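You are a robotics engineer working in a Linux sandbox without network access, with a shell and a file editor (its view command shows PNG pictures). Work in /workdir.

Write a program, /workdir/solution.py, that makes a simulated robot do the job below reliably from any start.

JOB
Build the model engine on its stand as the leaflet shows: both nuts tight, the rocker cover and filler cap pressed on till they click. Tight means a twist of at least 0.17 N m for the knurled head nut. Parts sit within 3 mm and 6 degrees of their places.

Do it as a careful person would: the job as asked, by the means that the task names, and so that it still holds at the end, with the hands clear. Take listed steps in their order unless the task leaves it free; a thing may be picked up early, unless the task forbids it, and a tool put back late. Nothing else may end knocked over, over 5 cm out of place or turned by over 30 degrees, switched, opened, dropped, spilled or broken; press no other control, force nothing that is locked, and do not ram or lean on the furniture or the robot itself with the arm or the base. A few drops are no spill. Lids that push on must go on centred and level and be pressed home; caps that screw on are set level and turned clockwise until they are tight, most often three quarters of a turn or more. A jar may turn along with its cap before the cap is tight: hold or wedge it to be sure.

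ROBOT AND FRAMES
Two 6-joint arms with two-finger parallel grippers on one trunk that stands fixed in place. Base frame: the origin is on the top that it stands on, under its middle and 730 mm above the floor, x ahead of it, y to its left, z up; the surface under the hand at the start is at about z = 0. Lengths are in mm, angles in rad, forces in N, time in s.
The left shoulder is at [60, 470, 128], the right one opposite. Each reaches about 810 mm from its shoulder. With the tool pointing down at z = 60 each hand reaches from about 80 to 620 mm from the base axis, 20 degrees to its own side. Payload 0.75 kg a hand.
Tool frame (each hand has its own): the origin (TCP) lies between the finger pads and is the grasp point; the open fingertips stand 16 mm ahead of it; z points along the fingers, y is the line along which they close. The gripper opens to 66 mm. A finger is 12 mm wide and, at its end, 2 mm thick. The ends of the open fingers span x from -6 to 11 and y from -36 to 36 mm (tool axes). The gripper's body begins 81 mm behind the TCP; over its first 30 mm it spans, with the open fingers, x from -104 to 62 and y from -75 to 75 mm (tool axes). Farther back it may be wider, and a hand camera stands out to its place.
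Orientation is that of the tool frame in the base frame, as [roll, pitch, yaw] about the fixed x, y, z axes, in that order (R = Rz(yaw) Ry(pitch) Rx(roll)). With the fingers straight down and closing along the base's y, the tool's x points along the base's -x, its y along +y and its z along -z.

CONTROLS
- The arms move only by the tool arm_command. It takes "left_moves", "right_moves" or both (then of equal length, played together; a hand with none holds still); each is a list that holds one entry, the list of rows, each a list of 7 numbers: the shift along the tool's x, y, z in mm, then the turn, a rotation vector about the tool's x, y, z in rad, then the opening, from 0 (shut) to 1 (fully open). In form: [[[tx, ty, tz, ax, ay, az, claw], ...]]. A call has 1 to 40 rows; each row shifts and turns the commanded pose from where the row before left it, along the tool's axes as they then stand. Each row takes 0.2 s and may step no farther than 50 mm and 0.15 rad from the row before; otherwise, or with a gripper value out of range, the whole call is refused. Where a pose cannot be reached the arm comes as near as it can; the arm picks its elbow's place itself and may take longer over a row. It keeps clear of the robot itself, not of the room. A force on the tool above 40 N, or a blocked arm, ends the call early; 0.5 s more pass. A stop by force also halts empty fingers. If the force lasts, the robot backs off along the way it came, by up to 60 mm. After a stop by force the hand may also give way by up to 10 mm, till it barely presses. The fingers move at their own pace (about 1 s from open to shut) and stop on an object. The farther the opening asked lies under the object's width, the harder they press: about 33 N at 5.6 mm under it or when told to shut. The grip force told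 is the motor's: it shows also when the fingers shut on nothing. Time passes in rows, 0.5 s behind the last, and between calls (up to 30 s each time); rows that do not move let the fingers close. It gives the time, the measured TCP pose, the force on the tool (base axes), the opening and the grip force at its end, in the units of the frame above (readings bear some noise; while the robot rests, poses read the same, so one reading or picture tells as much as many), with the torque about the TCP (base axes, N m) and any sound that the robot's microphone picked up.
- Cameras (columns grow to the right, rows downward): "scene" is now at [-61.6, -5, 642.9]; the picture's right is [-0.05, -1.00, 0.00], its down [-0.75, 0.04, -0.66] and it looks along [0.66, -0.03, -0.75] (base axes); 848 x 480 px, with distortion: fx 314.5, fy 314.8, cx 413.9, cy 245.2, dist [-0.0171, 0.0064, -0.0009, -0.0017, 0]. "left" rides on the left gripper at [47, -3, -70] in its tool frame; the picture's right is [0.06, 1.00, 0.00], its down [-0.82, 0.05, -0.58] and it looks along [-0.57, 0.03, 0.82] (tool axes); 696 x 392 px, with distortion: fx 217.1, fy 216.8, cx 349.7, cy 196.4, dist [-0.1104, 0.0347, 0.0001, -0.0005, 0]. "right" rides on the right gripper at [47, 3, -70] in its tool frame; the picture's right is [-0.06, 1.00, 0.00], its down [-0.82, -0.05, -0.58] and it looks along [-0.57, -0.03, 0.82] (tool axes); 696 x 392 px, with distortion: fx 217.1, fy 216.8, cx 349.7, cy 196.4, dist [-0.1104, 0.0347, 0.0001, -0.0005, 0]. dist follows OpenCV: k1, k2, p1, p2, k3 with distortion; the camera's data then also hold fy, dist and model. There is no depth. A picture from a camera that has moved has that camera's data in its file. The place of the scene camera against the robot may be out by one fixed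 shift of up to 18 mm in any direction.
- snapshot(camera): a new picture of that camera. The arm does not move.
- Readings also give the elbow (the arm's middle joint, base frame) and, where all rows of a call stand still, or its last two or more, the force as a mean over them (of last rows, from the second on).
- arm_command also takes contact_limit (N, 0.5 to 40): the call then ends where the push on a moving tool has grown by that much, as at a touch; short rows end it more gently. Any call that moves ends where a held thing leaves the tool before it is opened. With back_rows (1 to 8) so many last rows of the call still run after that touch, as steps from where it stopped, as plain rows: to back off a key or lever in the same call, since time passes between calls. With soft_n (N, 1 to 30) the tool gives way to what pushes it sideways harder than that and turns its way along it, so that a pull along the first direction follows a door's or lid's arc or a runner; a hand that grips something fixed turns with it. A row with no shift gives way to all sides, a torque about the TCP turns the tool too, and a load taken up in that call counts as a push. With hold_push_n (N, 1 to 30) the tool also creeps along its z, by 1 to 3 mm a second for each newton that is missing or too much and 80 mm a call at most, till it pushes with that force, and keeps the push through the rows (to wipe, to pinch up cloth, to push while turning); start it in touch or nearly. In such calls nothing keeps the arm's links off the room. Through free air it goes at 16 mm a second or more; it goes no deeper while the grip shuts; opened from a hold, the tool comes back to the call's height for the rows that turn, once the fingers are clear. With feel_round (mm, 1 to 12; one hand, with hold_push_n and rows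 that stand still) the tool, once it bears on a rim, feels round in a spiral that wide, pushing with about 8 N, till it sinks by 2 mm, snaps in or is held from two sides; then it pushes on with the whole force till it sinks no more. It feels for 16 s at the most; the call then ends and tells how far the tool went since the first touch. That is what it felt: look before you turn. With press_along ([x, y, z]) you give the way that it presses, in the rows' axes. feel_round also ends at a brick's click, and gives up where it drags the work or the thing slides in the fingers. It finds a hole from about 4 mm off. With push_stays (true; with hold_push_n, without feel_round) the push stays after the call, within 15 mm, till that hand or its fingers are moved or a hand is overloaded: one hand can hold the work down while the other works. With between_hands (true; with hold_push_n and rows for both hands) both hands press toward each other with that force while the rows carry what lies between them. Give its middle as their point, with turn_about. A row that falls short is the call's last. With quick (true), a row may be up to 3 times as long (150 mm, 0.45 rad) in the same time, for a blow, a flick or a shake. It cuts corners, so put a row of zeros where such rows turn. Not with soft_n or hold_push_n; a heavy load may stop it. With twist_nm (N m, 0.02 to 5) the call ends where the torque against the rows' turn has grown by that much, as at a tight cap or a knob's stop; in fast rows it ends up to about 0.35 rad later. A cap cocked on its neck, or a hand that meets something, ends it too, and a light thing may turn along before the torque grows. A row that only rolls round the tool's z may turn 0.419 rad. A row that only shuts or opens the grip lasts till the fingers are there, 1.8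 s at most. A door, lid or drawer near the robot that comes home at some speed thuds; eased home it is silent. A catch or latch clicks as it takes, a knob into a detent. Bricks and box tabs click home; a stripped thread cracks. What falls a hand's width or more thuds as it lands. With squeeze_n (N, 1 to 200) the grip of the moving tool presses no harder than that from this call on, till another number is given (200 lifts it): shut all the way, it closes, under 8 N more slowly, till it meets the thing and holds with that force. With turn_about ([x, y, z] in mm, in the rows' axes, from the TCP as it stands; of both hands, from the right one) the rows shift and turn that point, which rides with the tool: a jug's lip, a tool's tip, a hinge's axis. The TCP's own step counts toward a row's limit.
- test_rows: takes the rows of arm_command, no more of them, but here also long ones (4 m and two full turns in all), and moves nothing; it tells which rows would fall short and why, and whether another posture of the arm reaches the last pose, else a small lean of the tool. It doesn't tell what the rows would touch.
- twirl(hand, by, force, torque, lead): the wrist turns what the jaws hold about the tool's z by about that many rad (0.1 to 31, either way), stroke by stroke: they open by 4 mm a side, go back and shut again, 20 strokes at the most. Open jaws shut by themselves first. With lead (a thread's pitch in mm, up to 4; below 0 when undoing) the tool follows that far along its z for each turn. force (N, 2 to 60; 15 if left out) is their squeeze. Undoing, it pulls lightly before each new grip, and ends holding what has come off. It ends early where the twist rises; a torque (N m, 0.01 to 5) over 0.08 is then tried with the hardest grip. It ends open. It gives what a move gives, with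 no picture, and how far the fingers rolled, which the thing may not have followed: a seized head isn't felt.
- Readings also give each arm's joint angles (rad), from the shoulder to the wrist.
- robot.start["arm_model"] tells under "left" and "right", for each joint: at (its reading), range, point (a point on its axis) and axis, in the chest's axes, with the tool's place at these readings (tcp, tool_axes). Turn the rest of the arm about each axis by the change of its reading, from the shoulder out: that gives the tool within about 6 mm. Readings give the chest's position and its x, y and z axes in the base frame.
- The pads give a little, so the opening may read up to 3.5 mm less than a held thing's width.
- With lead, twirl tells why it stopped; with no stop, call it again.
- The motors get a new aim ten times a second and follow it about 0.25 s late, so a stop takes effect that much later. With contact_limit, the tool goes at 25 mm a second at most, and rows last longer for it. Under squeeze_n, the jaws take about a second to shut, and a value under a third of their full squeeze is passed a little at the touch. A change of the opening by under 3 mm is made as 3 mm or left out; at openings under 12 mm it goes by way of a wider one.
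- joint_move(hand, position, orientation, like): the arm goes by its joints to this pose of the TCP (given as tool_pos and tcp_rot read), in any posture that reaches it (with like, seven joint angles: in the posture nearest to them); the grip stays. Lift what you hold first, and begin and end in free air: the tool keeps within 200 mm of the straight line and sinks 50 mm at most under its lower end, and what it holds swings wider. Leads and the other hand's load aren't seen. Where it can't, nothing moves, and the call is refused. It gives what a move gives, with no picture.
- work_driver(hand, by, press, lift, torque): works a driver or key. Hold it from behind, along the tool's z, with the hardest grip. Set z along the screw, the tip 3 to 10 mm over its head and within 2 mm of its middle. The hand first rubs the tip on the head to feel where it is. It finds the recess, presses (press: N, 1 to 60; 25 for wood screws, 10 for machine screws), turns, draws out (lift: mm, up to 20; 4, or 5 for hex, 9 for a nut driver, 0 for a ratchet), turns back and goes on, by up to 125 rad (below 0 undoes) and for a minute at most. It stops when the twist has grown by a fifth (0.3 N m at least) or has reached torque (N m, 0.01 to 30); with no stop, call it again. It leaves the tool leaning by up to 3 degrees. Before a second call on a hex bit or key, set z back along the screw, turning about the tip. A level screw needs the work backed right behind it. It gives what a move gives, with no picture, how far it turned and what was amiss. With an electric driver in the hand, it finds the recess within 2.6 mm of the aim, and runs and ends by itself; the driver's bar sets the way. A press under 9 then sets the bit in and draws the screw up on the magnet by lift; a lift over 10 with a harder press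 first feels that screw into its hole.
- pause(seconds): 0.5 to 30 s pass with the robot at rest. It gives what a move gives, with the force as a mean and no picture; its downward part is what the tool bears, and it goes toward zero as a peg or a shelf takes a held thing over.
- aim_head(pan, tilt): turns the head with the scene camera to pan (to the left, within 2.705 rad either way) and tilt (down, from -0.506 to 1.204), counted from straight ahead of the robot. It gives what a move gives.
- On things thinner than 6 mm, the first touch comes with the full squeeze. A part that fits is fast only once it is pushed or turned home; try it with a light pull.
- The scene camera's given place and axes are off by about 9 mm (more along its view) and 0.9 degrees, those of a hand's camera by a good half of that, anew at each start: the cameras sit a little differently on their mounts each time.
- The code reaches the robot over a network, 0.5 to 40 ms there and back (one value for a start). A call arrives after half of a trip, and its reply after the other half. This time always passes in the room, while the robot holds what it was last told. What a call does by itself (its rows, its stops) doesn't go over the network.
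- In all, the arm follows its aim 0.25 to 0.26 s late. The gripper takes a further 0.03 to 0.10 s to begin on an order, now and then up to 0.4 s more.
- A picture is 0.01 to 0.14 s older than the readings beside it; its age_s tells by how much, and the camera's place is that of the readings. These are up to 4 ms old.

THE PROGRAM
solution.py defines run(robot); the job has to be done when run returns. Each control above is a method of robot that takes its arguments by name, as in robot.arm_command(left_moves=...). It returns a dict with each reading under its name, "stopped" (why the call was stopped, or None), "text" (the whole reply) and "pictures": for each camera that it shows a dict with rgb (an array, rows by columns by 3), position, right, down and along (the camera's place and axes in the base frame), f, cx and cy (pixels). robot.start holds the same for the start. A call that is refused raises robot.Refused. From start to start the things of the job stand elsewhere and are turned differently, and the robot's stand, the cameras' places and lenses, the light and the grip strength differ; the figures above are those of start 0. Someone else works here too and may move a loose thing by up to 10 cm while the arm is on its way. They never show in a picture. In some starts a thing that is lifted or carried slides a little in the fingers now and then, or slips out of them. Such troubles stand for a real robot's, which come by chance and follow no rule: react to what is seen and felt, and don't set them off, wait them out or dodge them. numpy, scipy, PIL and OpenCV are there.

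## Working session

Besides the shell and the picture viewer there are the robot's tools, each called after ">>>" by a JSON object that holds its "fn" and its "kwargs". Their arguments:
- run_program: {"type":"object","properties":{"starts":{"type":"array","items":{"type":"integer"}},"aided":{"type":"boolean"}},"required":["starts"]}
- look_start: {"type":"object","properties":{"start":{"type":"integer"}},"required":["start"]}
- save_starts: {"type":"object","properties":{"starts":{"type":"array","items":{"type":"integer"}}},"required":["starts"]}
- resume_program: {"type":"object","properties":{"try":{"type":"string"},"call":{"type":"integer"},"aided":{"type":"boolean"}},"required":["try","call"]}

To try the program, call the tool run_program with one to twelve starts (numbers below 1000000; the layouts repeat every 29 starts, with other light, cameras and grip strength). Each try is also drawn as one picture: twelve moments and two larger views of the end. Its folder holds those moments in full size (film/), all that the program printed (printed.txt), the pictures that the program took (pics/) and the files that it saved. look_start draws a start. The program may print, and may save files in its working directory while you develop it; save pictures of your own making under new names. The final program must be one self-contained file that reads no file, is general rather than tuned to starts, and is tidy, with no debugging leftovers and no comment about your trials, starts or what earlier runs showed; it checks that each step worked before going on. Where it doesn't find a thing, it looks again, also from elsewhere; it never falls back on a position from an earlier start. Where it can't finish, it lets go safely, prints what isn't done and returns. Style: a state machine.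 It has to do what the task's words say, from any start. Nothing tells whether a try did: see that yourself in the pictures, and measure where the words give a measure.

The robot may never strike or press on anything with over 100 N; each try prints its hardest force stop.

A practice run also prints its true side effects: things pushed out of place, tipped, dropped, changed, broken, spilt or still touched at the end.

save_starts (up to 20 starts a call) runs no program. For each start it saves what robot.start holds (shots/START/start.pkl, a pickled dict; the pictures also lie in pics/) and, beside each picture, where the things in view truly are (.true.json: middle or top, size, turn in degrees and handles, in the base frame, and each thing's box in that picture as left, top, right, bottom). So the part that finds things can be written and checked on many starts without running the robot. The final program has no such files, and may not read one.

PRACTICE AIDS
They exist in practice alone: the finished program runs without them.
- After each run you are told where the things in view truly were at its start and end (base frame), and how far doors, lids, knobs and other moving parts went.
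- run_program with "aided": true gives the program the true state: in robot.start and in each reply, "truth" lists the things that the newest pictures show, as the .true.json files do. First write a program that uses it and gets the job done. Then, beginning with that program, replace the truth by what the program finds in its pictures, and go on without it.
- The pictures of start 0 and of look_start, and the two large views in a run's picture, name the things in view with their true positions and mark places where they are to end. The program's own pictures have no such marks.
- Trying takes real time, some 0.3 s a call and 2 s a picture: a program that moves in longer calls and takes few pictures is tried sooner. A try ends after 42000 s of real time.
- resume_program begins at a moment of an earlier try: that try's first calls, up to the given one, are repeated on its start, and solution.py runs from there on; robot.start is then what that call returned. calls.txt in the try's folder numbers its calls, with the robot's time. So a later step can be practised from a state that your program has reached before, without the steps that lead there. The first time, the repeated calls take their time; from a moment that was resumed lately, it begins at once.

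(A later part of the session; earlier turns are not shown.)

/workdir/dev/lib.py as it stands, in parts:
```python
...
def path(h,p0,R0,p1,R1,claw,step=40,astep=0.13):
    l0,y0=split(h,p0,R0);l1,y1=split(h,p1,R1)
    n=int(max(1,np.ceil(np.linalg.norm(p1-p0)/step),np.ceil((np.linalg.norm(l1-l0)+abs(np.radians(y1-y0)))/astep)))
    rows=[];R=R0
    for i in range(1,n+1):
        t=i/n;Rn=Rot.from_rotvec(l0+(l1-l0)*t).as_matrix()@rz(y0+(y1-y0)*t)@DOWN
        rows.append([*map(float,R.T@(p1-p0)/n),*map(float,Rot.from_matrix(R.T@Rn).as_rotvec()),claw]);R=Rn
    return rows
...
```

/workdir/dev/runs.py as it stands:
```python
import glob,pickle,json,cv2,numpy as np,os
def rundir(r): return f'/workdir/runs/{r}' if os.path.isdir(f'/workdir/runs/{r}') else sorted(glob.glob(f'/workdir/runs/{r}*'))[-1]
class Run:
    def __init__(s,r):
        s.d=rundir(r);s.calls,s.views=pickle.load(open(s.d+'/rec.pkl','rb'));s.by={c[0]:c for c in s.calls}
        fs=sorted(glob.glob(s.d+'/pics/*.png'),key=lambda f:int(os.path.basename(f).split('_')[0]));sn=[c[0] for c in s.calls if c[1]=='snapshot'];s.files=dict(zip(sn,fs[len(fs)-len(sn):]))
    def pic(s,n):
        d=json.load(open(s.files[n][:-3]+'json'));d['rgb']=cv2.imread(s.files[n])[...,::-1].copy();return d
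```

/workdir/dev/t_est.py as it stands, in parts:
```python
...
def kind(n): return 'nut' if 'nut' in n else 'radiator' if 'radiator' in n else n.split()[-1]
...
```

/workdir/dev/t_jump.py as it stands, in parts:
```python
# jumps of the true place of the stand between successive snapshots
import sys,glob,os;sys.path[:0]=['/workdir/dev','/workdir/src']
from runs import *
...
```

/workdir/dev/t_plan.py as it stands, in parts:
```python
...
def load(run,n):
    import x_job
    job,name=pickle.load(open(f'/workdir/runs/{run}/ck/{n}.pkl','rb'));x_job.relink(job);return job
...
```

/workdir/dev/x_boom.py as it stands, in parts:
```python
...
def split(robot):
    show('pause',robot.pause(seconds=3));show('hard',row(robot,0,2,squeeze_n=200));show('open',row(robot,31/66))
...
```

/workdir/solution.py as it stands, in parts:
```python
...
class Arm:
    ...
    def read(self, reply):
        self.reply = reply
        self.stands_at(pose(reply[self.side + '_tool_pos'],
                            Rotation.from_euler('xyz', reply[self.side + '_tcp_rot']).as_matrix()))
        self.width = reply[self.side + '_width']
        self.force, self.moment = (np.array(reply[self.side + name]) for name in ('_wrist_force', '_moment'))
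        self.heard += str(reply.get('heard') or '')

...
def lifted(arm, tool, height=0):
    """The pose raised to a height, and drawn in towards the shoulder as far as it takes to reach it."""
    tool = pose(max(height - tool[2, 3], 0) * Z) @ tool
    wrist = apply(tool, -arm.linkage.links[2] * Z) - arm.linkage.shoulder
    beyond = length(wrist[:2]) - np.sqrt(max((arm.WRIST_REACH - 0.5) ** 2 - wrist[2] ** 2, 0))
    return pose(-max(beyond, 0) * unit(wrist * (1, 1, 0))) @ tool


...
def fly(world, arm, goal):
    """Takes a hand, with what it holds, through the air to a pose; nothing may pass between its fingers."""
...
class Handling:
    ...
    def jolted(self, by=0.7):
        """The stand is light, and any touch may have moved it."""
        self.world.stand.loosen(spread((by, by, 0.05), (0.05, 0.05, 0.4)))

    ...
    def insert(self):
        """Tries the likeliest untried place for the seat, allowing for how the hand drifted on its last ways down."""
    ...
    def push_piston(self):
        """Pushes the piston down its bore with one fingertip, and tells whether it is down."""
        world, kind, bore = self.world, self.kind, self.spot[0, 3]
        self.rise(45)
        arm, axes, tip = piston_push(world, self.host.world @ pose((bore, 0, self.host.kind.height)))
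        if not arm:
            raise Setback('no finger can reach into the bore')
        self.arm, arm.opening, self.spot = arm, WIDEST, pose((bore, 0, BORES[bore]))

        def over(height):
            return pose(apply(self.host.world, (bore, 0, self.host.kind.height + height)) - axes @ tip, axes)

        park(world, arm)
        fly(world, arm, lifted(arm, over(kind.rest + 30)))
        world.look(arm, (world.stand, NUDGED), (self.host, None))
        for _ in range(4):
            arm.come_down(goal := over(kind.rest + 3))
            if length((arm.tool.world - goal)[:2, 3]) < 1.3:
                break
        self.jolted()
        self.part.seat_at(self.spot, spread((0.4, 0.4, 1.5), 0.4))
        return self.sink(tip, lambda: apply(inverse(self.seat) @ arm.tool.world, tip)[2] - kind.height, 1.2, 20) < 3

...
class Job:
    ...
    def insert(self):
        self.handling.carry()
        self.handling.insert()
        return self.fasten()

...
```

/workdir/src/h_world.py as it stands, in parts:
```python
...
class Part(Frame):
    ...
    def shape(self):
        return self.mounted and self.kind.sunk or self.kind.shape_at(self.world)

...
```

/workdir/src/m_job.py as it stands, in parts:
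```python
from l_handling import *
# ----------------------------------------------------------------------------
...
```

```bash
cd /workdir && cat > /tmp/e.py <<'E'
import sys;sys.path.insert(0,'/workdir/dev');from sub import *
sub('l_handling','''        fly(world, arm, lifted(arm, over(kind.rest + 30)))
''','''        fly(world, arm, lifted(arm, over(kind.rest + 30)))
        self.jolted()
''')
E
python3 /tmp/e.py && python3 dev/build.py final && cp solution.py sol_076.py && rm -rf src_076 && cp -r src src_076 && diff sol_070.py solution.py; python3 -c "import ast;ast.parse(open('/workdir/solution.py').read())"; awk 'length>120' solution.py | wc -l; grep -c DEBUG solution.py
```

```text
lines 3010 unused [] long []
1399c1399
<     def match(self, part, leeway=None):
---
>     def match(self, part, leeway=0, pivot=np.eye(4)):
1402c1402
<         loose = adjoint(part.pivot) * (0 if leeway is None else leeway)
---
>         loose = adjoint(pivot) * leeway
1414,1416c1414,1416
<     def track(self, part, leeway=None, need=0.0):
<         """Takes in where a part shows, and tells whether it did."""
<         fit, moved = self.match(part), False
---
>     def track(self, part, leeway=None, need=0.0, carrier=None):
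>         """Takes in where a part shows, and tells whether it did. The leeway is its own, or that of a carrier."""
>         fit, moved, mover = self.match(part), False, carrier or part
1418c1418
<             loose = self.match(part, leeway)
---
>             loose = self.match(part, leeway, inverse(part.world) @ mover.world @ mover.pivot)
1429c1429
<             part.loosen(leeway, part.pivot)
---
>             mover.loosen(leeway, mover.pivot)
2358c2358
< SLID = spread((3.5, 0.4, 3), (1.5, 8, 1.5))
---
> SLID, SWUNG = spread((3.5, 0.4, 3), (1.5, 8, 1.5)), spread((5, 5, 0.2), (0.2, 0.2, 3))
2386a2387,2396
>     def find_stand(self):
>         """Takes the hands out of the scene camera's way, and finds the stand anew, also by the topmost large part."""
>         world, stand = self.world, self.world.stand
>         self.rise(45)
>         park(world)
>         stand.loosen(2 * NUDGED)
>         top = next((part for part in map(world.named, ('head', 'block')) if part.mounted), stand)
>         if not world.look(None, (world.board, None), (top, 1.3 * SHIFTED, 0.45, stand), (stand, SHIFTED)).shows(stand):
>             raise Setback('the stand was not found')
> 
2719c2729,2731
<         world.look(arm, (world.stand, NUDGED), (self.host, None))
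---
>         self.jolted()
>         if not world.look(arm, (world.stand, NUDGED), (self.host, None, 0.45)).shows(self.host):
>             raise Setback('the stand is not where it was')
2748a2761,2769
>     def watch_nut(self):
>         """A stroke may swing the stand round. That is told by the nut and the head too, as they hide most of it."""
>         stand, marks = self.world.stand, (self.part, self.world.named('head'))
>         self.jolted()
>         self.part.loosen(spread((0, 0, 0.6), 0))
>         view = self.world.look(self.arm, (stand, NUDGED), *[(mark, SWUNG, 0.5, stand) for mark in marks])
>         if not any(map(view.shows, marks)):
>             raise Setback('the stand is not where it was')
> 
2759,2761c2780
<         self.jolted()
<         self.part.loosen(spread((0, 0, 0.6), 0))
<         self.world.look(arm, (self.world.stand, NUDGED), (self.part, None))
---
>         self.watch_nut()
2914c2933
<         return {'piston': self.push, 'nut': self.screw}.get(self.handling.kind.name, self.check)
---
>         return {'piston': self.push, 'nut': self.face_nut}.get(self.handling.kind.name, self.check)
2920a2940,2943
>     def face_nut(self):
>         self.handling.face_nut()
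>         return self.screw
> 
2923,2924d2945
<         if self.strokes == 1:
<             self.handling.face_nut()
2969a2991
>             handling.find_stand()
0
0
```

>>> {"fn": "run_program", "kwargs": {"starts": [500,501,502,503,504,505,506,507,508,509,510,511], "aided": false}}

```text
start 500: the program ran to its end; ended at 1144 s after 946 calls; force stops 0; side effects: none; picture: runs/076_start500/film.png
truly, at the start (base frame, mm): engine display stand middle [376.0, -32.0, 70.0], turned -179.0 degrees; model engine block middle [471.0, 182.0, 30.0], turned 83.0 degrees; model piston middle [269.0, 78.0, 21.0], turned -140.0 degrees; model piston middle [229.0, 267.0, 21.0], turned 64.0 degrees; model piston middle [272.0, 287.0, 21.0], turned 75.0 degrees; model piston middle [510.0, 310.0, 21.0], turned 89.0 degrees; model head gasket middle [392.0, 165.0, 19.0], turned -90.0 degrees; model cylinder head middle [461.0, -252.0, 28.0], turned -90.0 degrees; model air cleaner middle [333.0, -349.0, 18.0], turned 170.0 degrees; model exhaust stack middle [269.0, -127.0, 39.0], turned 104.0 degrees; model radiator core middle [452.0, 283.0, 54.0], turned -90.0 degrees; model oil filter middle [176.0, 103.0, 10.0], turned -90.0 degrees; knurled head nut middle [299.0, -288.0, 16.0], turned -50.0 degrees; knurled head nut middle [304.0, -403.0, 16.0], turned -83.0 degrees; model rocker cover middle [360.0, -227.0, 21.0], turned -90.0 degrees; model filler cap middle [231.0, -71.0, 16.0], turned 108.0 degrees
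truly, at the end (base frame, mm): engine display stand middle [358.0, -45.0, 70.0], turned 162.0 degrees; model engine block middle [351.0, -43.0, 74.0], turned -18.0 degrees; model piston middle [340.0, -39.0, 75.0], turned 172.0 degrees; model piston middle [316.0, -32.0, 82.0], turned 92.0 degrees; model piston middle [363.0, -47.0, 75.0], turned 42.0 degrees; model piston middle [387.0, -55.0, 82.0], turned 68.0 degrees; model head gasket middle [350.0, -43.0, 96.0], turned -18.0 degrees; model cylinder head middle [350.0, -47.0, 116.0], turned 162.0 degrees; model air cleaner middle [337.0, -85.0, 134.0], turned -130.0 degrees; model exhaust stack middle [336.0, 2.0, 143.0], turned 103.0 degrees; model radiator core middle [443.0, -73.0, 70.0], turned -18.0 degrees; model oil filter middle [413.0, -19.0, 42.0], turned -91.0 degrees; knurled head nut middle [404.0, -60.0, 124.0], turned -40.0 degrees; knurled head nut middle [297.0, -26.0, 124.0], turned -30.0 degrees; model rocker cover middle [351.0, -43.0, 129.0], turned 162.0 degrees; model filler cap middle [351.0, -43.0, 141.0], turned 134.0 degrees
The engine is built.

start 501: the program ran to its end; ended at 1201 s after 1153 calls; force stops 0; side effects: none; picture: runs/076_start501/film.png
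truly, at the start (base frame, mm): engine display stand middle [362.0, -39.0, 70.0], turned -90.0 degrees; model engine block middle [467.0, 125.0, 30.0], turned 85.0 degrees; model piston middle [403.0, 349.0, 12.0], turned 107.0 degrees; model piston middle [203.0, 161.0, 21.0], turned 36.0 degrees; model piston middle [465.0, 324.0, 21.0], turned 96.0 degrees; model piston middle [219.0, 260.0, 21.0], turned -129.0 degrees; model head gasket middle [392.0, 165.0, 19.0], turned -90.0 degrees; model cylinder head middle [461.0, -252.0, 28.0], turned -90.0 degrees; model air cleaner middle [236.0, -68.0, 18.0], turned 119.0 degrees; model exhaust stack middle [248.0, -338.0, 39.0], turned -129.0 degrees; model radiator core middle [452.0, 283.0, 54.0], turned -90.0 degrees; model oil filter middle [549.0, 289.0, 10.0], turned 103.0 degrees; knurled head nut middle [407.0, -351.0, 16.0], turned 11.0 degrees; knurled head nut middle [347.0, -220.0, 16.0], turned -17.0 degrees; model rocker cover middle [286.0, -394.0, 21.0], turned 2.0 degrees; model filler cap middle [455.0, -360.0, 16.0], turned 136.0 degrees
truly, at the end (base frame, mm): engine display stand middle [362.0, -40.0, 70.0], turned -90.0 degrees; model engine block middle [363.0, -48.0, 74.0], turned 90.0 degrees; model head gasket middle [362.0, -48.0, 96.0], turned -90.0 degrees; model cylinder head middle [366.0, -48.0, 116.0], turned -90.0 degrees; model air cleaner middle [407.0, -48.0, 134.0], turned 90.0 degrees; model exhaust stack middle [325.0, -76.0, 143.0], turned -115.0 degrees; model radiator core middle [362.0, 49.0, 70.0], turned -90.0 degrees; model oil filter middle [321.0, 4.0, 42.0], turned 120.0 degrees; knurled head nut middle [362.0, -104.0, 124.0], turned -37.0 degrees; knurled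 head nut middle [362.0, 8.0, 124.0], turned 5.0 degrees; model rocker cover middle [362.0, -48.0, 129.0], turned 90.0 degrees; model filler cap middle [362.0, -48.0, 141.0], turned -179.0 degrees; silicone tub middle [647.0, 443.0, 50.0], turned -76.0 degrees; yellow resin bottle middle [677.0, -477.0, 63.0], turned -98.0 degrees; teal resin bottle middle [647.0, -572.0, 63.0], turned -118.0 degrees; engine project board middle [362.0, -47.0, 12.0], turned -90.0 degrees
The engine is built.

start 502: the program ran to its end; ended at 1136 s after 1030 calls; force stops 0; side effects: none; picture: runs/076_start502/film.png
truly, at the start (base frame, mm): engine display stand middle [362.0, -39.0, 70.0], turned -90.0 degrees; model engine block middle [477.0, 165.0, 30.0], turned -90.0 degrees; model piston middle [279.0, 264.0, 21.0], turned -113.0 degrees; model piston middle [406.0, 360.0, 10.0], turned -177.0 degrees; model piston middle [177.0, 125.0, 10.0], turned 82.0 degrees; model piston middle [277.0, 40.0, 21.0], turned 155.0 degrees; model head gasket middle [392.0, 165.0, 19.0], turned -90.0 degrees; model cylinder head middle [461.0, -252.0, 28.0], turned -90.0 degrees; model air cleaner middle [365.0, -426.0, 18.0], turned 12.0 degrees; model exhaust stack middle [415.0, -423.0, 39.0], turned 21.0 degrees; model radiator core middle [452.0, 283.0, 54.0], turned -90.0 degrees; model oil filter middle [291.0, 211.0, 26.0], turned 175.0 degrees; knurled head nut middle [225.0, 21.0, 16.0], turned -80.0 degrees; knurled head nut middle [487.0, -416.0, 16.0], turned 138.0 degrees; model rocker cover middle [258.0, -331.0, 21.0], turned 41.0 degrees; model filler cap middle [275.0, -63.0, 16.0], turned -123.0 degrees
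truly, at the end (base frame, mm): engine display stand middle [363.0, -37.0, 70.0], turned -89.0 degrees; model engine block middle [363.0, -45.0, 74.0], turned 91.0 degrees; model head gasket middle [362.0, -45.0, 96.0], turned -89.0 degrees; model cylinder head middle [366.0, -45.0, 116.0], turned -90.0 degrees; model air cleaner middle [407.0, -44.0, 134.0], turned 29.0 degrees; model exhaust stack middle [325.0, -73.0, 143.0], turned 65.0 degrees; model radiator core middle [362.0, 52.0, 70.0], turned -89.0 degrees; model oil filter middle [320.0, 6.0, 42.0], turned 53.0 degrees; knurled head nut middle [362.0, 11.0, 124.0], turned -74.0 degrees; knurled head nut middle [363.0, -101.0, 124.0], turned 161.0 degrees; model rocker cover middle [362.0, -45.0, 129.0], turned 91.0 degrees; model filler cap middle [362.0, -45.0, 141.0], turned -96.0 degrees; yellow resin bottle middle [677.0, -477.0, 63.0], turned -98.0 degrees; silicone tub middle [647.0, 443.0, 50.0], turned -76.0 degrees; teal resin bottle middle [647.0, -572.0, 63.0], turned -118.0 degrees; engine project board middle [362.0, -47.0, 12.0], turned -90.0 degrees
The engine is built.

start 503: the program ran to its end; ended at 1172 s after 1038 calls; force stops 0; side effects: none; picture: runs/076_start503/film.png
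truly, at the start (base frame, mm): engine display stand middle [405.0, -30.0, 70.0], turned 95.0 degrees; model engine block middle [477.0, 165.0, 30.0], turned -90.0 degrees; model piston middle [466.0, 349.0, 10.0], turned 1.0 degrees; model piston middle [541.0, 286.0, 12.0], turned -168.0 degrees; model piston middle [218.0, -52.0, 21.0], turned 65.0 degrees; model piston middle [242.0, 173.0, 21.0], turned 54.0 degrees; model head gasket middle [392.0, 165.0, 19.0], turned -90.0 degrees; model cylinder head middle [461.0, -252.0, 28.0], turned -90.0 degrees; model air cleaner middle [259.0, -400.0, 18.0], turned -180.0 degrees; model exhaust stack middle [335.0, -375.0, 39.0], turned 38.0 degrees; model radiator core middle [452.0, 283.0, 54.0], turned -90.0 degrees; model oil filter middle [315.0, 267.0, 26.0], turned -76.0 degrees; knurled head nut middle [277.0, -113.0, 16.0], turned -80.0 degrees; knurled head nut middle [246.0, -344.0, 16.0], turned -23.0 degrees; model rocker cover middle [490.0, -378.0, 21.0], turned 124.0 degrees; model filler cap middle [310.0, -271.0, 16.0], turned -131.0 degrees
truly, at the end (base frame, mm): engine display stand middle [390.0, -28.0, 70.0], turned 91.0 degrees; model engine block middle [391.0, -21.0, 74.0], turned -89.0 degrees; model head gasket middle [391.0, -21.0, 96.0], turned -89.0 degrees; model cylinder head middle [386.0, -20.0, 116.0], turned 91.0 degrees; model air cleaner middle [346.0, -21.0, 134.0], turned -13.0 degrees; model exhaust stack middle [428.0, 8.0, 143.0], turned 70.0 degrees; model radiator core middle [391.0, -118.0, 70.0], turned -89.0 degrees; model oil filter middle [433.0, -72.0, 42.0], turned -134.0 degrees; knurled head nut middle [390.0, 36.0, 124.0], turned -94.0 degrees; knurled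 head nut middle [391.0, -76.0, 124.0], turned -51.0 degrees; model rocker cover middle [390.0, -20.0, 129.0], turned -89.0 degrees; model filler cap middle [390.0, -20.0, 141.0], turned -100.0 degrees; engine project board middle [362.0, -47.0, 12.0], turned -90.0 degrees; silicone tub middle [647.0, 443.0, 50.0], turned -76.0 degrees; yellow resin bottle middle [677.0, -477.0, 63.0], turned -98.0 degrees; teal resin bottle middle [647.0, -572.0, 63.0], turned -118.0 degrees
The engine is built.

start 504: the program ran to its end; ended at 1302 s after 1162 calls; force stops 0; side effects: none; picture: runs/076_start504/film.png
truly, at the start (base frame, mm): engine display stand middle [390.0, -51.0, 70.0], turned -69.0 degrees; model engine block middle [477.0, 165.0, 30.0], turned -90.0 degrees; model piston middle [406.0, 353.0, 10.0], turned -9.0 degrees; model piston middle [323.0, 106.0, 21.0], turned -124.0 degrees; model piston middle [352.0, 277.0, 21.0], turned -47.0 degrees; model piston middle [217.0, 47.0, 21.0], turned 153.0 degrees; model head gasket middle [392.0, 165.0, 19.0], turned -90.0 degrees; model cylinder head middle [461.0, -252.0, 28.0], turned -90.0 degrees; model air cleaner middle [295.0, -397.0, 18.0], turned 28.0 degrees; model exhaust stack middle [315.0, -210.0, 39.0], turned -90.0 degrees; model radiator core middle [452.0, 283.0, 54.0], turned -90.0 degrees; model oil filter middle [217.0, 199.0, 26.0], turned 131.0 degrees; knurled head nut middle [204.0, -37.0, 16.0], turned -104.0 degrees; knurled head nut middle [269.0, -119.0, 16.0], turned -102.0 degrees; model rocker cover middle [410.0, -436.0, 19.0], turned -33.0 degrees; model filler cap middle [345.0, -298.0, 16.0], turned -35.0 degrees
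truly, at the end (base frame, mm): engine display stand middle [360.0, -70.0, 70.0], turned -61.0 degrees; model engine block middle [363.0, -77.0, 74.0], turned -61.0 degrees; model head gasket middle [364.0, -77.0, 96.0], turned -61.0 degrees; model cylinder head middle [367.0, -75.0, 116.0], turned -61.0 degrees; model air cleaner middle [402.0, -56.0, 134.0], turned 56.0 degrees; model exhaust stack middle [343.0, -120.0, 143.0], turned -77.0 degrees; model radiator core middle [317.0, 8.0, 70.0], turned -61.0 degrees; model oil filter middle [302.0, -51.0, 42.0], turned 71.0 degrees; knurled head nut middle [337.0, -28.0, 124.0], turned 13.0 degrees; knurled head nut middle [391.0, -126.0, 124.0], turned 129.0 degrees; model rocker cover middle [363.0, -77.0, 129.0], turned 119.0 degrees; model filler cap middle [363.0, -77.0, 141.0], turned -7.0 degrees; yellow resin bottle middle [677.0, -477.0, 63.0], turned -98.0 degrees; teal resin bottle middle [647.0, -572.0, 63.0], turned -118.0 degrees; engine project board middle [362.0, -47.0, 12.0], turned -90.0 degrees; silicone tub middle [647.0, 443.0, 50.0], turned -76.0 degrees
Setback: stopped in row 8 (right hand): the held thing left the tool; the commanded pose is now the measured one
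The engine is built.

start 505: the program ran to its end; ended at 1177 s after 1142 calls; force stops 0; side effects: none; picture: runs/076_start505/film.png
truly, at the start (base frame, mm): engine display stand middle [362.0, -39.0, 70.0], turned -90.0 degrees; model engine block middle [477.0, 165.0, 30.0], turned -90.0 degrees; model piston middle [305.0, 117.0, 21.0], turned 11.0 degrees; model piston middle [177.0, 23.0, 10.0], turned 90.0 degrees; model piston middle [274.0, 351.0, 12.0], turned -11.0 degrees; model piston middle [263.0, 225.0, 21.0], turned -23.0 degrees; model head gasket middle [392.0, 165.0, 19.0], turned -90.0 degrees; model cylinder head middle [461.0, -252.0, 28.0], turned -90.0 degrees; model air cleaner middle [361.0, -432.0, 16.0], turned 13.0 degrees; model exhaust stack middle [305.0, -350.0, 39.0], turned 24.0 degrees; model radiator core middle [452.0, 283.0, 54.0], turned -90.0 degrees; model oil filter middle [254.0, -30.0, 26.0], turned 171.0 degrees; knurled head nut middle [274.0, 44.0, 16.0], turned 0.0 degrees; knurled head nut middle [209.0, -73.0, 16.0], turned -118.0 degrees; model rocker cover middle [445.0, -383.0, 21.0], turned -150.0 degrees; model filler cap middle [286.0, -408.0, 16.0], turned 92.0 degrees
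truly, at the end (base frame, mm): engine display stand middle [364.0, -41.0, 70.0], turned -89.0 degrees; model engine block middle [365.0, -48.0, 74.0], turned 91.0 degrees; model head gasket middle [364.0, -48.0, 96.0], turned -89.0 degrees; model cylinder head middle [368.0, -48.0, 116.0], turned -89.0 degrees; model air cleaner middle [409.0, -48.0, 134.0], turned 108.0 degrees; model exhaust stack middle [327.0, -77.0, 143.0], turned 55.0 degrees; model radiator core middle [363.0, 48.0, 70.0], turned -90.0 degrees; model oil filter middle [322.0, 3.0, 42.0], turned 128.0 degrees; knurled head nut middle [365.0, -105.0, 124.0], turned 16.0 degrees; knurled head nut middle [364.0, 7.0, 124.0], turned -158.0 degrees; model rocker cover middle [364.0, -48.0, 129.0], turned -89.0 degrees; model filler cap middle [364.0, -48.0, 141.0], turned 109.0 degrees; silicone tub middle [647.0, 443.0, 50.0], turned -76.0 degrees; yellow resin bottle middle [677.0, -477.0, 63.0], turned -98.0 degrees; teal resin bottle middle [647.0, -572.0, 63.0], turned -118.0 degrees; engine project board middle [362.0, -47.0, 12.0], turned -90.0 degrees
The engine is built.

start 506: the program ran to its end; ended at 1060 s after 1314 calls; force stops 0; side effects: none; picture: runs/076_start506/film.png
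truly, at the start (base frame, mm): engine display stand middle [207.0, -33.0, 68.0], turned -168.0 degrees; model engine block middle [472.0, 165.0, 30.0], turned -91.0 degrees; model piston middle [222.0, 209.0, 21.0], turned 7.0 degrees; model piston middle [378.0, 0.0, 21.0], turned 76.0 degrees; model piston middle [238.0, 84.0, 21.0], turned 61.0 degrees; model piston middle [216.0, 271.0, 21.0], turned 18.0 degrees; model head gasket middle [387.0, 167.0, 19.0], turned -91.0 degrees; model cylinder head middle [446.0, -251.0, 28.0], turned -91.0 degrees; model air cleaner middle [499.0, -370.0, 18.0], turned -10.0 degrees; model exhaust stack middle [297.0, -344.0, 39.0], turned -35.0 degrees; model radiator core middle [450.0, 284.0, 54.0], turned -91.0 degrees; model oil filter middle [370.0, 70.0, 26.0], turned 15.0 degrees; knurled head nut middle [426.0, -406.0, 16.0], turned 161.0 degrees; knurled head nut middle [257.0, -389.0, 16.0], turned -164.0 degrees; model rocker cover middle [346.0, -224.0, 21.0], turned -91.0 degrees; model filler cap middle [291.0, -171.0, 16.0], turned 129.0 degrees
truly, at the end (base frame, mm): engine display stand middle [204.0, -32.0, 68.0], turned -168.0 degrees; model engine block middle [196.0, -33.0, 72.0], turned 12.0 degrees; model piston middle [208.0, -30.0, 73.0], turned 80.0 degrees; model piston middle [159.0, -41.0, 80.0], turned -95.0 degrees; model piston middle [183.0, -35.0, 73.0], turned 88.0 degrees; model piston middle [232.0, -25.0, 82.0], turned 77.0 degrees; model head gasket middle [195.0, -33.0, 94.0], turned -168.0 degrees; model cylinder head middle [196.0, -37.0, 114.0], turned -168.0 degrees; model air cleaner middle [204.0, -76.0, 132.0], turned 0.0 degrees; model exhaust stack middle [159.0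, -2.0, 140.0], turned 25.0 degrees; model radiator core middle [291.0, -13.0, 70.0], turned 12.0 degrees; model oil filter middle [238.0, 18.0, 41.0], turned 9.0 degrees; knurled head nut middle [140.0, -45.0, 121.0], turned -142.0 degrees; knurled head nut middle [249.0, -21.0, 123.0], turned -130.0 degrees; model rocker cover middle [195.0, -34.0, 127.0], turned -168.0 degrees; model filler cap middle [195.0, -34.0, 139.0], turned 173.0 degrees
The engine is built.

start 507: the program ran to its end; ended at 1184 s after 1003 calls; force stops 0; side effects: none; picture: runs/076_start507/film.png
truly, at the start (base frame, mm): engine display stand middle [404.0, -19.0, 70.0], turned -99.0 degrees; model engine block middle [473.0, 177.0, 30.0], turned -90.0 degrees; model piston middle [242.0, 26.0, 21.0], turned -99.0 degrees; model piston middle [219.0, 123.0, 21.0], turned 135.0 degrees; model piston middle [289.0, 338.0, 21.0], turned -89.0 degrees; model piston middle [262.0, -78.0, 21.0], turned 100.0 degrees; model head gasket middle [388.0, 177.0, 19.0], turned -90.0 degrees; model cylinder head middle [456.0, -240.0, 28.0], turned -90.0 degrees; model air cleaner middle [354.0, -332.0, 18.0], turned -139.0 degrees; model exhaust stack middle [230.0, -310.0, 39.0], turned -37.0 degrees; model radiator core middle [448.0, 295.0, 54.0], turned -90.0 degrees; model oil filter middle [248.0, 286.0, 26.0], turned 120.0 degrees; knurled head nut middle [487.0, -351.0, 16.0], turned 40.0 degrees; knurled head nut middle [506.0, -446.0, 7.0], turned 39.0 degrees; model rocker cover middle [267.0, -396.0, 21.0], turned -138.0 degrees; model filler cap middle [232.0, -13.0, 16.0], turned -62.0 degrees
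truly, at the end (base frame, mm): engine display stand middle [375.0, -13.0, 70.0], turned -99.0 degrees; model engine block middle [374.0, -21.0, 74.0], turned 81.0 degrees; model head gasket middle [374.0, -21.0, 96.0], turned -99.0 degrees; model cylinder head middle [378.0, -21.0, 116.0], turned -99.0 degrees; model air cleaner middle [418.0, -28.0, 134.0], turned 63.0 degrees; model exhaust stack middle [332.0, -42.0, 143.0], turned -26.0 degrees; model radiator core middle [389.0, 75.0, 70.0], turned -99.0 degrees; model oil filter middle [340.0, 37.0, 42.0], turned -173.0 degrees; knurled head nut middle [383.0, 35.0, 124.0], turned 34.0 degrees; knurled head nut middle [365.0, -76.0, 124.0], turned 6.0 degrees; model rocker cover middle [374.0, -21.0, 129.0], turned -99.0 degrees; model filler cap middle [374.0, -21.0, 141.0], turned -56.0 degrees; silicone tub middle [647.0, 443.0, 50.0], turned -76.0 degrees; yellow resin bottle middle [677.0, -477.0, 63.0], turned -98.0 degrees; teal resin bottle middle [647.0, -572.0, 63.0], turned -118.0 degrees; engine project board middle [358.0, -35.0, 12.0], turned -90.0 degrees
Setback: stopped in row 6 (right hand): the held thing left the tool; the commanded pose is now the measured one
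The engine is built.

start 508: the program ran to its end; ended at 1091 s after 895 calls; force stops 0; side effects: none; picture: runs/076_start508/film.png
truly, at the start (base frame, mm): engine display stand middle [356.0, -42.0, 70.0], turned -90.0 degrees; model engine block middle [471.0, 162.0, 30.0], turned -90.0 degrees; model piston middle [233.0, 288.0, 21.0], turned 110.0 degrees; model piston middle [236.0, 205.0, 21.0], turned -80.0 degrees; model piston middle [288.0, 287.0, 21.0], turned 154.0 degrees; model piston middle [222.0, 67.0, 21.0], turned -40.0 degrees; model head gasket middle [386.0, 162.0, 19.0], turned -90.0 degrees; model cylinder head middle [455.0, -255.0, 28.0], turned -90.0 degrees; model air cleaner middle [462.0, -383.0, 18.0], turned -73.0 degrees; model exhaust stack middle [370.0, -303.0, 39.0], turned 48.0 degrees; model radiator core middle [447.0, 280.0, 54.0], turned -90.0 degrees; model oil filter middle [538.0, 352.0, 17.0], turned 69.0 degrees; knurled head nut middle [224.0, -41.0, 16.0], turned -8.0 degrees; knurled head nut middle [261.0, -83.0, 16.0], turned -116.0 degrees; model rocker cover middle [245.0, -323.0, 21.0], turned 84.0 degrees; model filler cap middle [327.0, -308.0, 16.0], turned -7.0 degrees
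truly, at the end (base frame, mm): engine display stand middle [357.0, -39.0, 70.0], turned -90.0 degrees; model engine block middle [358.0, -46.0, 74.0], turned 90.0 degrees; model head gasket middle [357.0, -46.0, 96.0], turned -90.0 degrees; model cylinder head middle [361.0, -46.0, 116.0], turned -90.0 degrees; model air cleaner middle [402.0, -46.0, 134.0], turned -60.0 degrees; model exhaust stack middle [319.0, -74.0, 143.0], turned 82.0 degrees; model radiator core middle [356.0, 50.0, 70.0], turned -90.0 degrees; model oil filter middle [315.0, 5.0, 42.0], turned 25.0 degrees; knurled head nut middle [357.0, 9.0, 124.0], turned -35.0 degrees; knurled head nut middle [358.0, -103.0, 124.0], turned -114.0 degrees; model rocker cover middle [357.0, -46.0, 129.0], turned 91.0 degrees; model filler cap middle [357.0, -46.0, 141.0], turned 24.0 degrees; yellow resin bottle middle [677.0, -477.0, 63.0], turned -98.0 degrees; engine project board middle [356.0, -50.0, 12.0], turned -90.0 degrees; teal resin bottle middle [647.0, -572.0, 63.0], turned -118.0 degrees; silicone tub middle [647.0, 443.0, 50.0], turned -76.0 degrees
Setback: stopped in row 5 (left hand): the held thing left the tool; the commanded pose is now the measured one
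The engine is built.

start 509: the program ran to its end; ended at 1159 s after 1004 calls; force stops 0; side effects: none; picture: runs/076_start509/film.png
truly, at the start (base frame, mm): engine display stand middle [404.0, -28.0, 70.0], turned -84.0 degrees; model engine block middle [477.0, 165.0, 30.0], turned -90.0 degrees; model piston middle [175.0, 49.0, 10.0], turned -93.0 degrees; model piston middle [473.0, 317.0, 21.0], turned 147.0 degrees; model piston middle [371.0, 325.0, 21.0], turned -106.0 degrees; model piston middle [249.0, 328.0, 21.0], turned -39.0 degrees; model head gasket middle [392.0, 165.0, 19.0], turned -90.0 degrees; model cylinder head middle [461.0, -252.0, 28.0], turned -90.0 degrees; model air cleaner middle [428.0, -446.0, 14.0], turned -90.0 degrees; model exhaust stack middle [287.0, -419.0, 39.0], turned -27.0 degrees; model radiator core middle [452.0, 283.0, 54.0], turned -90.0 degrees; model oil filter middle [529.0, 345.0, 17.0], turned -101.0 degrees; knurled head nut middle [332.0, -176.0, 16.0], turned 115.0 degrees; knurled head nut middle [371.0, -220.0, 16.0], turned -38.0 degrees; model rocker cover middle [219.0, -320.0, 21.0], turned 118.0 degrees; model filler cap middle [248.0, -6.0, 16.0], turned -5.0 degrees
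truly, at the end (base frame, mm): engine display stand middle [368.0, -25.0, 70.0], turned -86.0 degrees; model engine block middle [368.0, -34.0, 74.0], turned -86.0 degrees; model head gasket middle [369.0, -34.0, 96.0], turned -86.0 degrees; model cylinder head middle [372.0, -33.0, 116.0], turned -86.0 degrees; model air cleaner middle [413.0, -29.0, 134.0], turned 24.0 degrees; model exhaust stack middle [332.0, -64.0, 143.0], turned 27.0 degrees; model radiator core middle [363.0, 64.0, 70.0], turned -86.0 degrees; model oil filter middle [324.0, 16.0, 42.0], turned -159.0 degrees; knurled head nut middle [365.0, 23.0, 124.0], turned 121.0 degrees; knurled head nut middle [373.0, -89.0, 124.0], turned -30.0 degrees; model rocker cover middle [369.0, -33.0, 129.0], turned 94.0 degrees; model filler cap middle [369.0, -33.0, 141.0], turned 41.0 degrees; engine project board middle [362.0, -47.0, 12.0], turned -90.0 degrees; yellow resin bottle middle [677.0, -477.0, 63.0], turned -98.0 degrees; silicone tub middle [647.0, 443.0, 50.0], turned -76.0 degrees; teal resin bottle middle [647.0, -572.0, 63.0], turned -118.0 degrees
The engine is built.

start 510: the program ran to its end; ended at 1228 s after 1189 calls; force stops 0; side effects: none; picture: runs/076_start510/film.png
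truly, at the start (base frame, mm): engine display stand middle [346.0, -30.0, 70.0], turned -92.0 degrees; model engine block middle [468.0, 170.0, 30.0], turned -92.0 degrees; model piston middle [342.0, 306.0, 21.0], turned 32.0 degrees; model piston middle [370.0, 370.0, 10.0], turned -5.0 degrees; model piston middle [289.0, 335.0, 21.0], turned -77.0 degrees; model piston middle [260.0, 127.0, 21.0], turned -171.0 degrees; model head gasket middle [383.0, 173.0, 19.0], turned -92.0 degrees; model cylinder head middle [438.0, -247.0, 28.0], turned -92.0 degrees; model air cleaner middle [310.0, -360.0, 18.0], turned 86.0 degrees; model exhaust stack middle [349.0, -417.0, 39.0], turned 67.0 degrees; model radiator core middle [447.0, 288.0, 54.0], turned -92.0 degrees; model oil filter middle [243.0, 73.0, 26.0], turned -164.0 degrees; knurled head nut middle [199.0, -303.0, 16.0], turned 3.0 degrees; knurled head nut middle [429.0, -375.0, 16.0], turned 12.0 degrees; model rocker cover middle [227.0, -34.0, 21.0], turned -15.0 degrees; model filler cap middle [311.0, -267.0, 16.0], turned 48.0 degrees
truly, at the end (base frame, mm): engine display stand middle [342.0, -32.0, 70.0], turned -92.0 degrees; model engine block middle [342.0, -40.0, 74.0], turned 88.0 degrees; model head gasket middle [342.0, -39.0, 96.0], turned -92.0 degrees; model cylinder head middle [346.0, -40.0, 116.0], turned -91.0 degrees; model air cleaner middle [386.0, -41.0, 134.0], turned -108.0 degrees; model exhaust stack middle [303.0, -67.0, 143.0], turned 88.0 degrees; model radiator core middle [344.0, 57.0, 70.0], turned -92.0 degrees; model oil filter middle [301.0, 14.0, 42.0], turned 148.0 degrees; knurled head nut middle [343.0, 16.0, 124.0], turned 55.0 degrees; knurled head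 nut middle [340.0, -96.0, 124.0], turned -1.0 degrees; model rocker cover middle [342.0, -40.0, 129.0], turned -91.0 degrees; model filler cap middle [342.0, -40.0, 141.0], turned 61.0 degrees; yellow resin bottle middle [677.0, -477.0, 63.0], turned -98.0 degrees; engine project board middle [346.0, -38.0, 12.0], turned -92.0 degrees; silicone tub middle [647.0, 443.0, 50.0], turned -76.0 degrees; teal resin bottle middle [647.0, -572.0, 63.0], turned -118.0 degrees
Setback: stopped in row 6 (right hand): the held thing left the tool; the commanded pose is now the measured one
The engine is built.

start 511: the program ran to its end; ended at 1113 s after 929 calls; force stops 0; side effects: none; picture: runs/076_start511/film.png
truly, at the start (base frame, mm): engine display stand middle [357.0, -45.0, 70.0], turned 3.0 degrees; model engine block middle [462.0, 170.0, 30.0], turned -90.0 degrees; model piston middle [352.0, 281.0, 21.0], turned -97.0 degrees; model piston middle [217.0, -25.0, 21.0], turned 81.0 degrees; model piston middle [295.0, 203.0, 21.0], turned -116.0 degrees; model piston middle [284.0, 79.0, 21.0], turned 31.0 degrees; model head gasket middle [377.0, 170.0, 19.0], turned -90.0 degrees; model cylinder head middle [444.0, -247.0, 28.0], turned -90.0 degrees; model air cleaner middle [328.0, -331.0, 18.0], turned 18.0 degrees; model exhaust stack middle [501.0, -355.0, 39.0], turned 95.0 degrees; model radiator core middle [437.0, 288.0, 54.0], turned -90.0 degrees; model oil filter middle [210.0, 170.0, 26.0], turned -51.0 degrees; knurled head nut middle [345.0, -181.0, 16.0], turned -42.0 degrees; knurled head nut middle [281.0, -206.0, 16.0], turned -68.0 degrees; model rocker cover middle [305.0, -427.0, 20.0], turned -16.0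 degrees; model filler cap middle [436.0, -376.0, 16.0], turned 11.0 degrees
truly, at the end (base frame, mm): engine display stand middle [364.0, -58.0, 70.0], turned -25.0 degrees; model engine block middle [371.0, -63.0, 74.0], turned -25.0 degrees; model piston middle [338.0, -47.0, 82.0], turned -112.0 degrees; model piston middle [405.0, -79.0, 83.0], turned 95.0 degrees; model piston middle [360.0, -57.0, 75.0], turned -129.0 degrees; model piston middle [383.0, -68.0, 75.0], turned -24.0 degrees; model head gasket middle [371.0, -62.0, 96.0], turned -25.0 degrees; model cylinder head middle [372.0, -58.0, 116.0], turned -25.0 degrees; model air cleaner middle [389.0, -22.0, 134.0], turned 69.0 degrees; model exhaust stack middle [380.0, -108.0, 143.0], turned -17.0 degrees; model radiator core middle [283.0, -20.0, 70.0], turned -25.0 degrees; model oil filter middle [306.0, -77.0, 42.0], turned 170.0 degrees; knurled head nut middle [422.0, -86.0, 124.0], turned -47.0 degrees; knurled head nut middle [321.0, -38.0, 124.0], turned -55.0 degrees; model rocker cover middle [371.0, -62.0, 129.0], turned -25.0 degrees; model filler cap middle [371.0, -62.0, 141.0], turned 63.0 degrees
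The engine is built.
```

```bash
cd /workdir && python3 - <<'E'
import glob,cv2,numpy as np
ims=[]
for n in range(500,512):
    f=sorted(glob.glob(f'/workdir/runs/076_start{n}/film/*.png'))[-1];im=cv2.imread(f)
    h,w=im.shape[:2];y0=int(h*(.36 if n==506 else .2));im=im[y0:y0+int(h*.42),int(w*.39):int(w*.67)]
    im=cv2.resize(im,(380,322),interpolation=cv2.INTER_CUBIC);cv2.putText(im,str(n),(4,16),0,.6,(0,255,255),2);ims.append(im)
cv2.imwrite('/workdir/pics/ends076.png',np.vstack([np.hstack(ims[i:i+4]) for i in (0,4,8)]))
E
cat > dev/t_standmove.py <<'E'
import sys,glob,os;sys.path[:0]=['/workdir/dev','/workdir/src']
from runs import *
out=[]
for d in sorted(glob.glob('/workdir/runs/0[5-9]*_start*')):
    if not os.path.exists(d+'/rec.pkl'): continue
    t=open(d+'/log.txt').read()
    if 'TIGHTEN' not in t or 'DRAG' not in t: continue
    calls,_=pickle.load(open(d+'/rec.pkl','rb'))
    S=[(c[0],np.array(x['centre'][:2]),x['yaw']) for c in calls if c[1]=='snapshot' for x in c[4] or [] if 'stand' in x['name']]
    k=[int(l.split()[1][1:-1]) for l in t.split('\n') if l.startswith('==') and 'INSERT radiator' in l][0]
    m=next(s for s in S if s[0]>k);dy=lambda s:round((s[2]-S[0][2]+180)%360-180);dd=lambda s:round(np.linalg.norm(s[1]-S[0][1]))
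    n=int(d.split('start')[-1].split('_')[0]);out.append((n%29,os.path.basename(d),t.count(' DRAG '),(dd(m),dy(m)),(dd(S[-1]),dy(S[-1]))))
for o in sorted(out):
    if o[4][0]>=42 or abs(o[4][1])>=20: print(*o)
print(len(out))
E
python3 dev/t_standmove.py
```

```text
2 050_start263 1 (79, -21) (100, -27)
2 051_start321 1 (40, -23) (38, -26)
2 051_start350 1 (49, -23) (45, -20)
2 058_start437 2 (49, -21) (45, -26)
2 065_start466 2 (59, -21) (58, -19)
3 050_start206 1 (48, -18) (55, -20)
3 050_start235 1 (40, -17) (45, -18)
3 051_start322 1 (43, -17) (49, -17)
3 058_start438 1 (46, -18) (50, -20)
3 065_start467 1 (43, -16) (48, -18)
6 058_start441 1 (36, -21) (26, -23)
6 065_start470 1 (32, -19) (26, -21)
7 050_start239 1 (19, -17) (22, -20)
16 051_start306 1 (51, 0) (49, 3)
16 064_start451 1 (45, -1) (44, -1)
20 069_start484 1 (41, 9) (42, 8)
21 051_start311 1 (53, 0) (53, 1)
36
```

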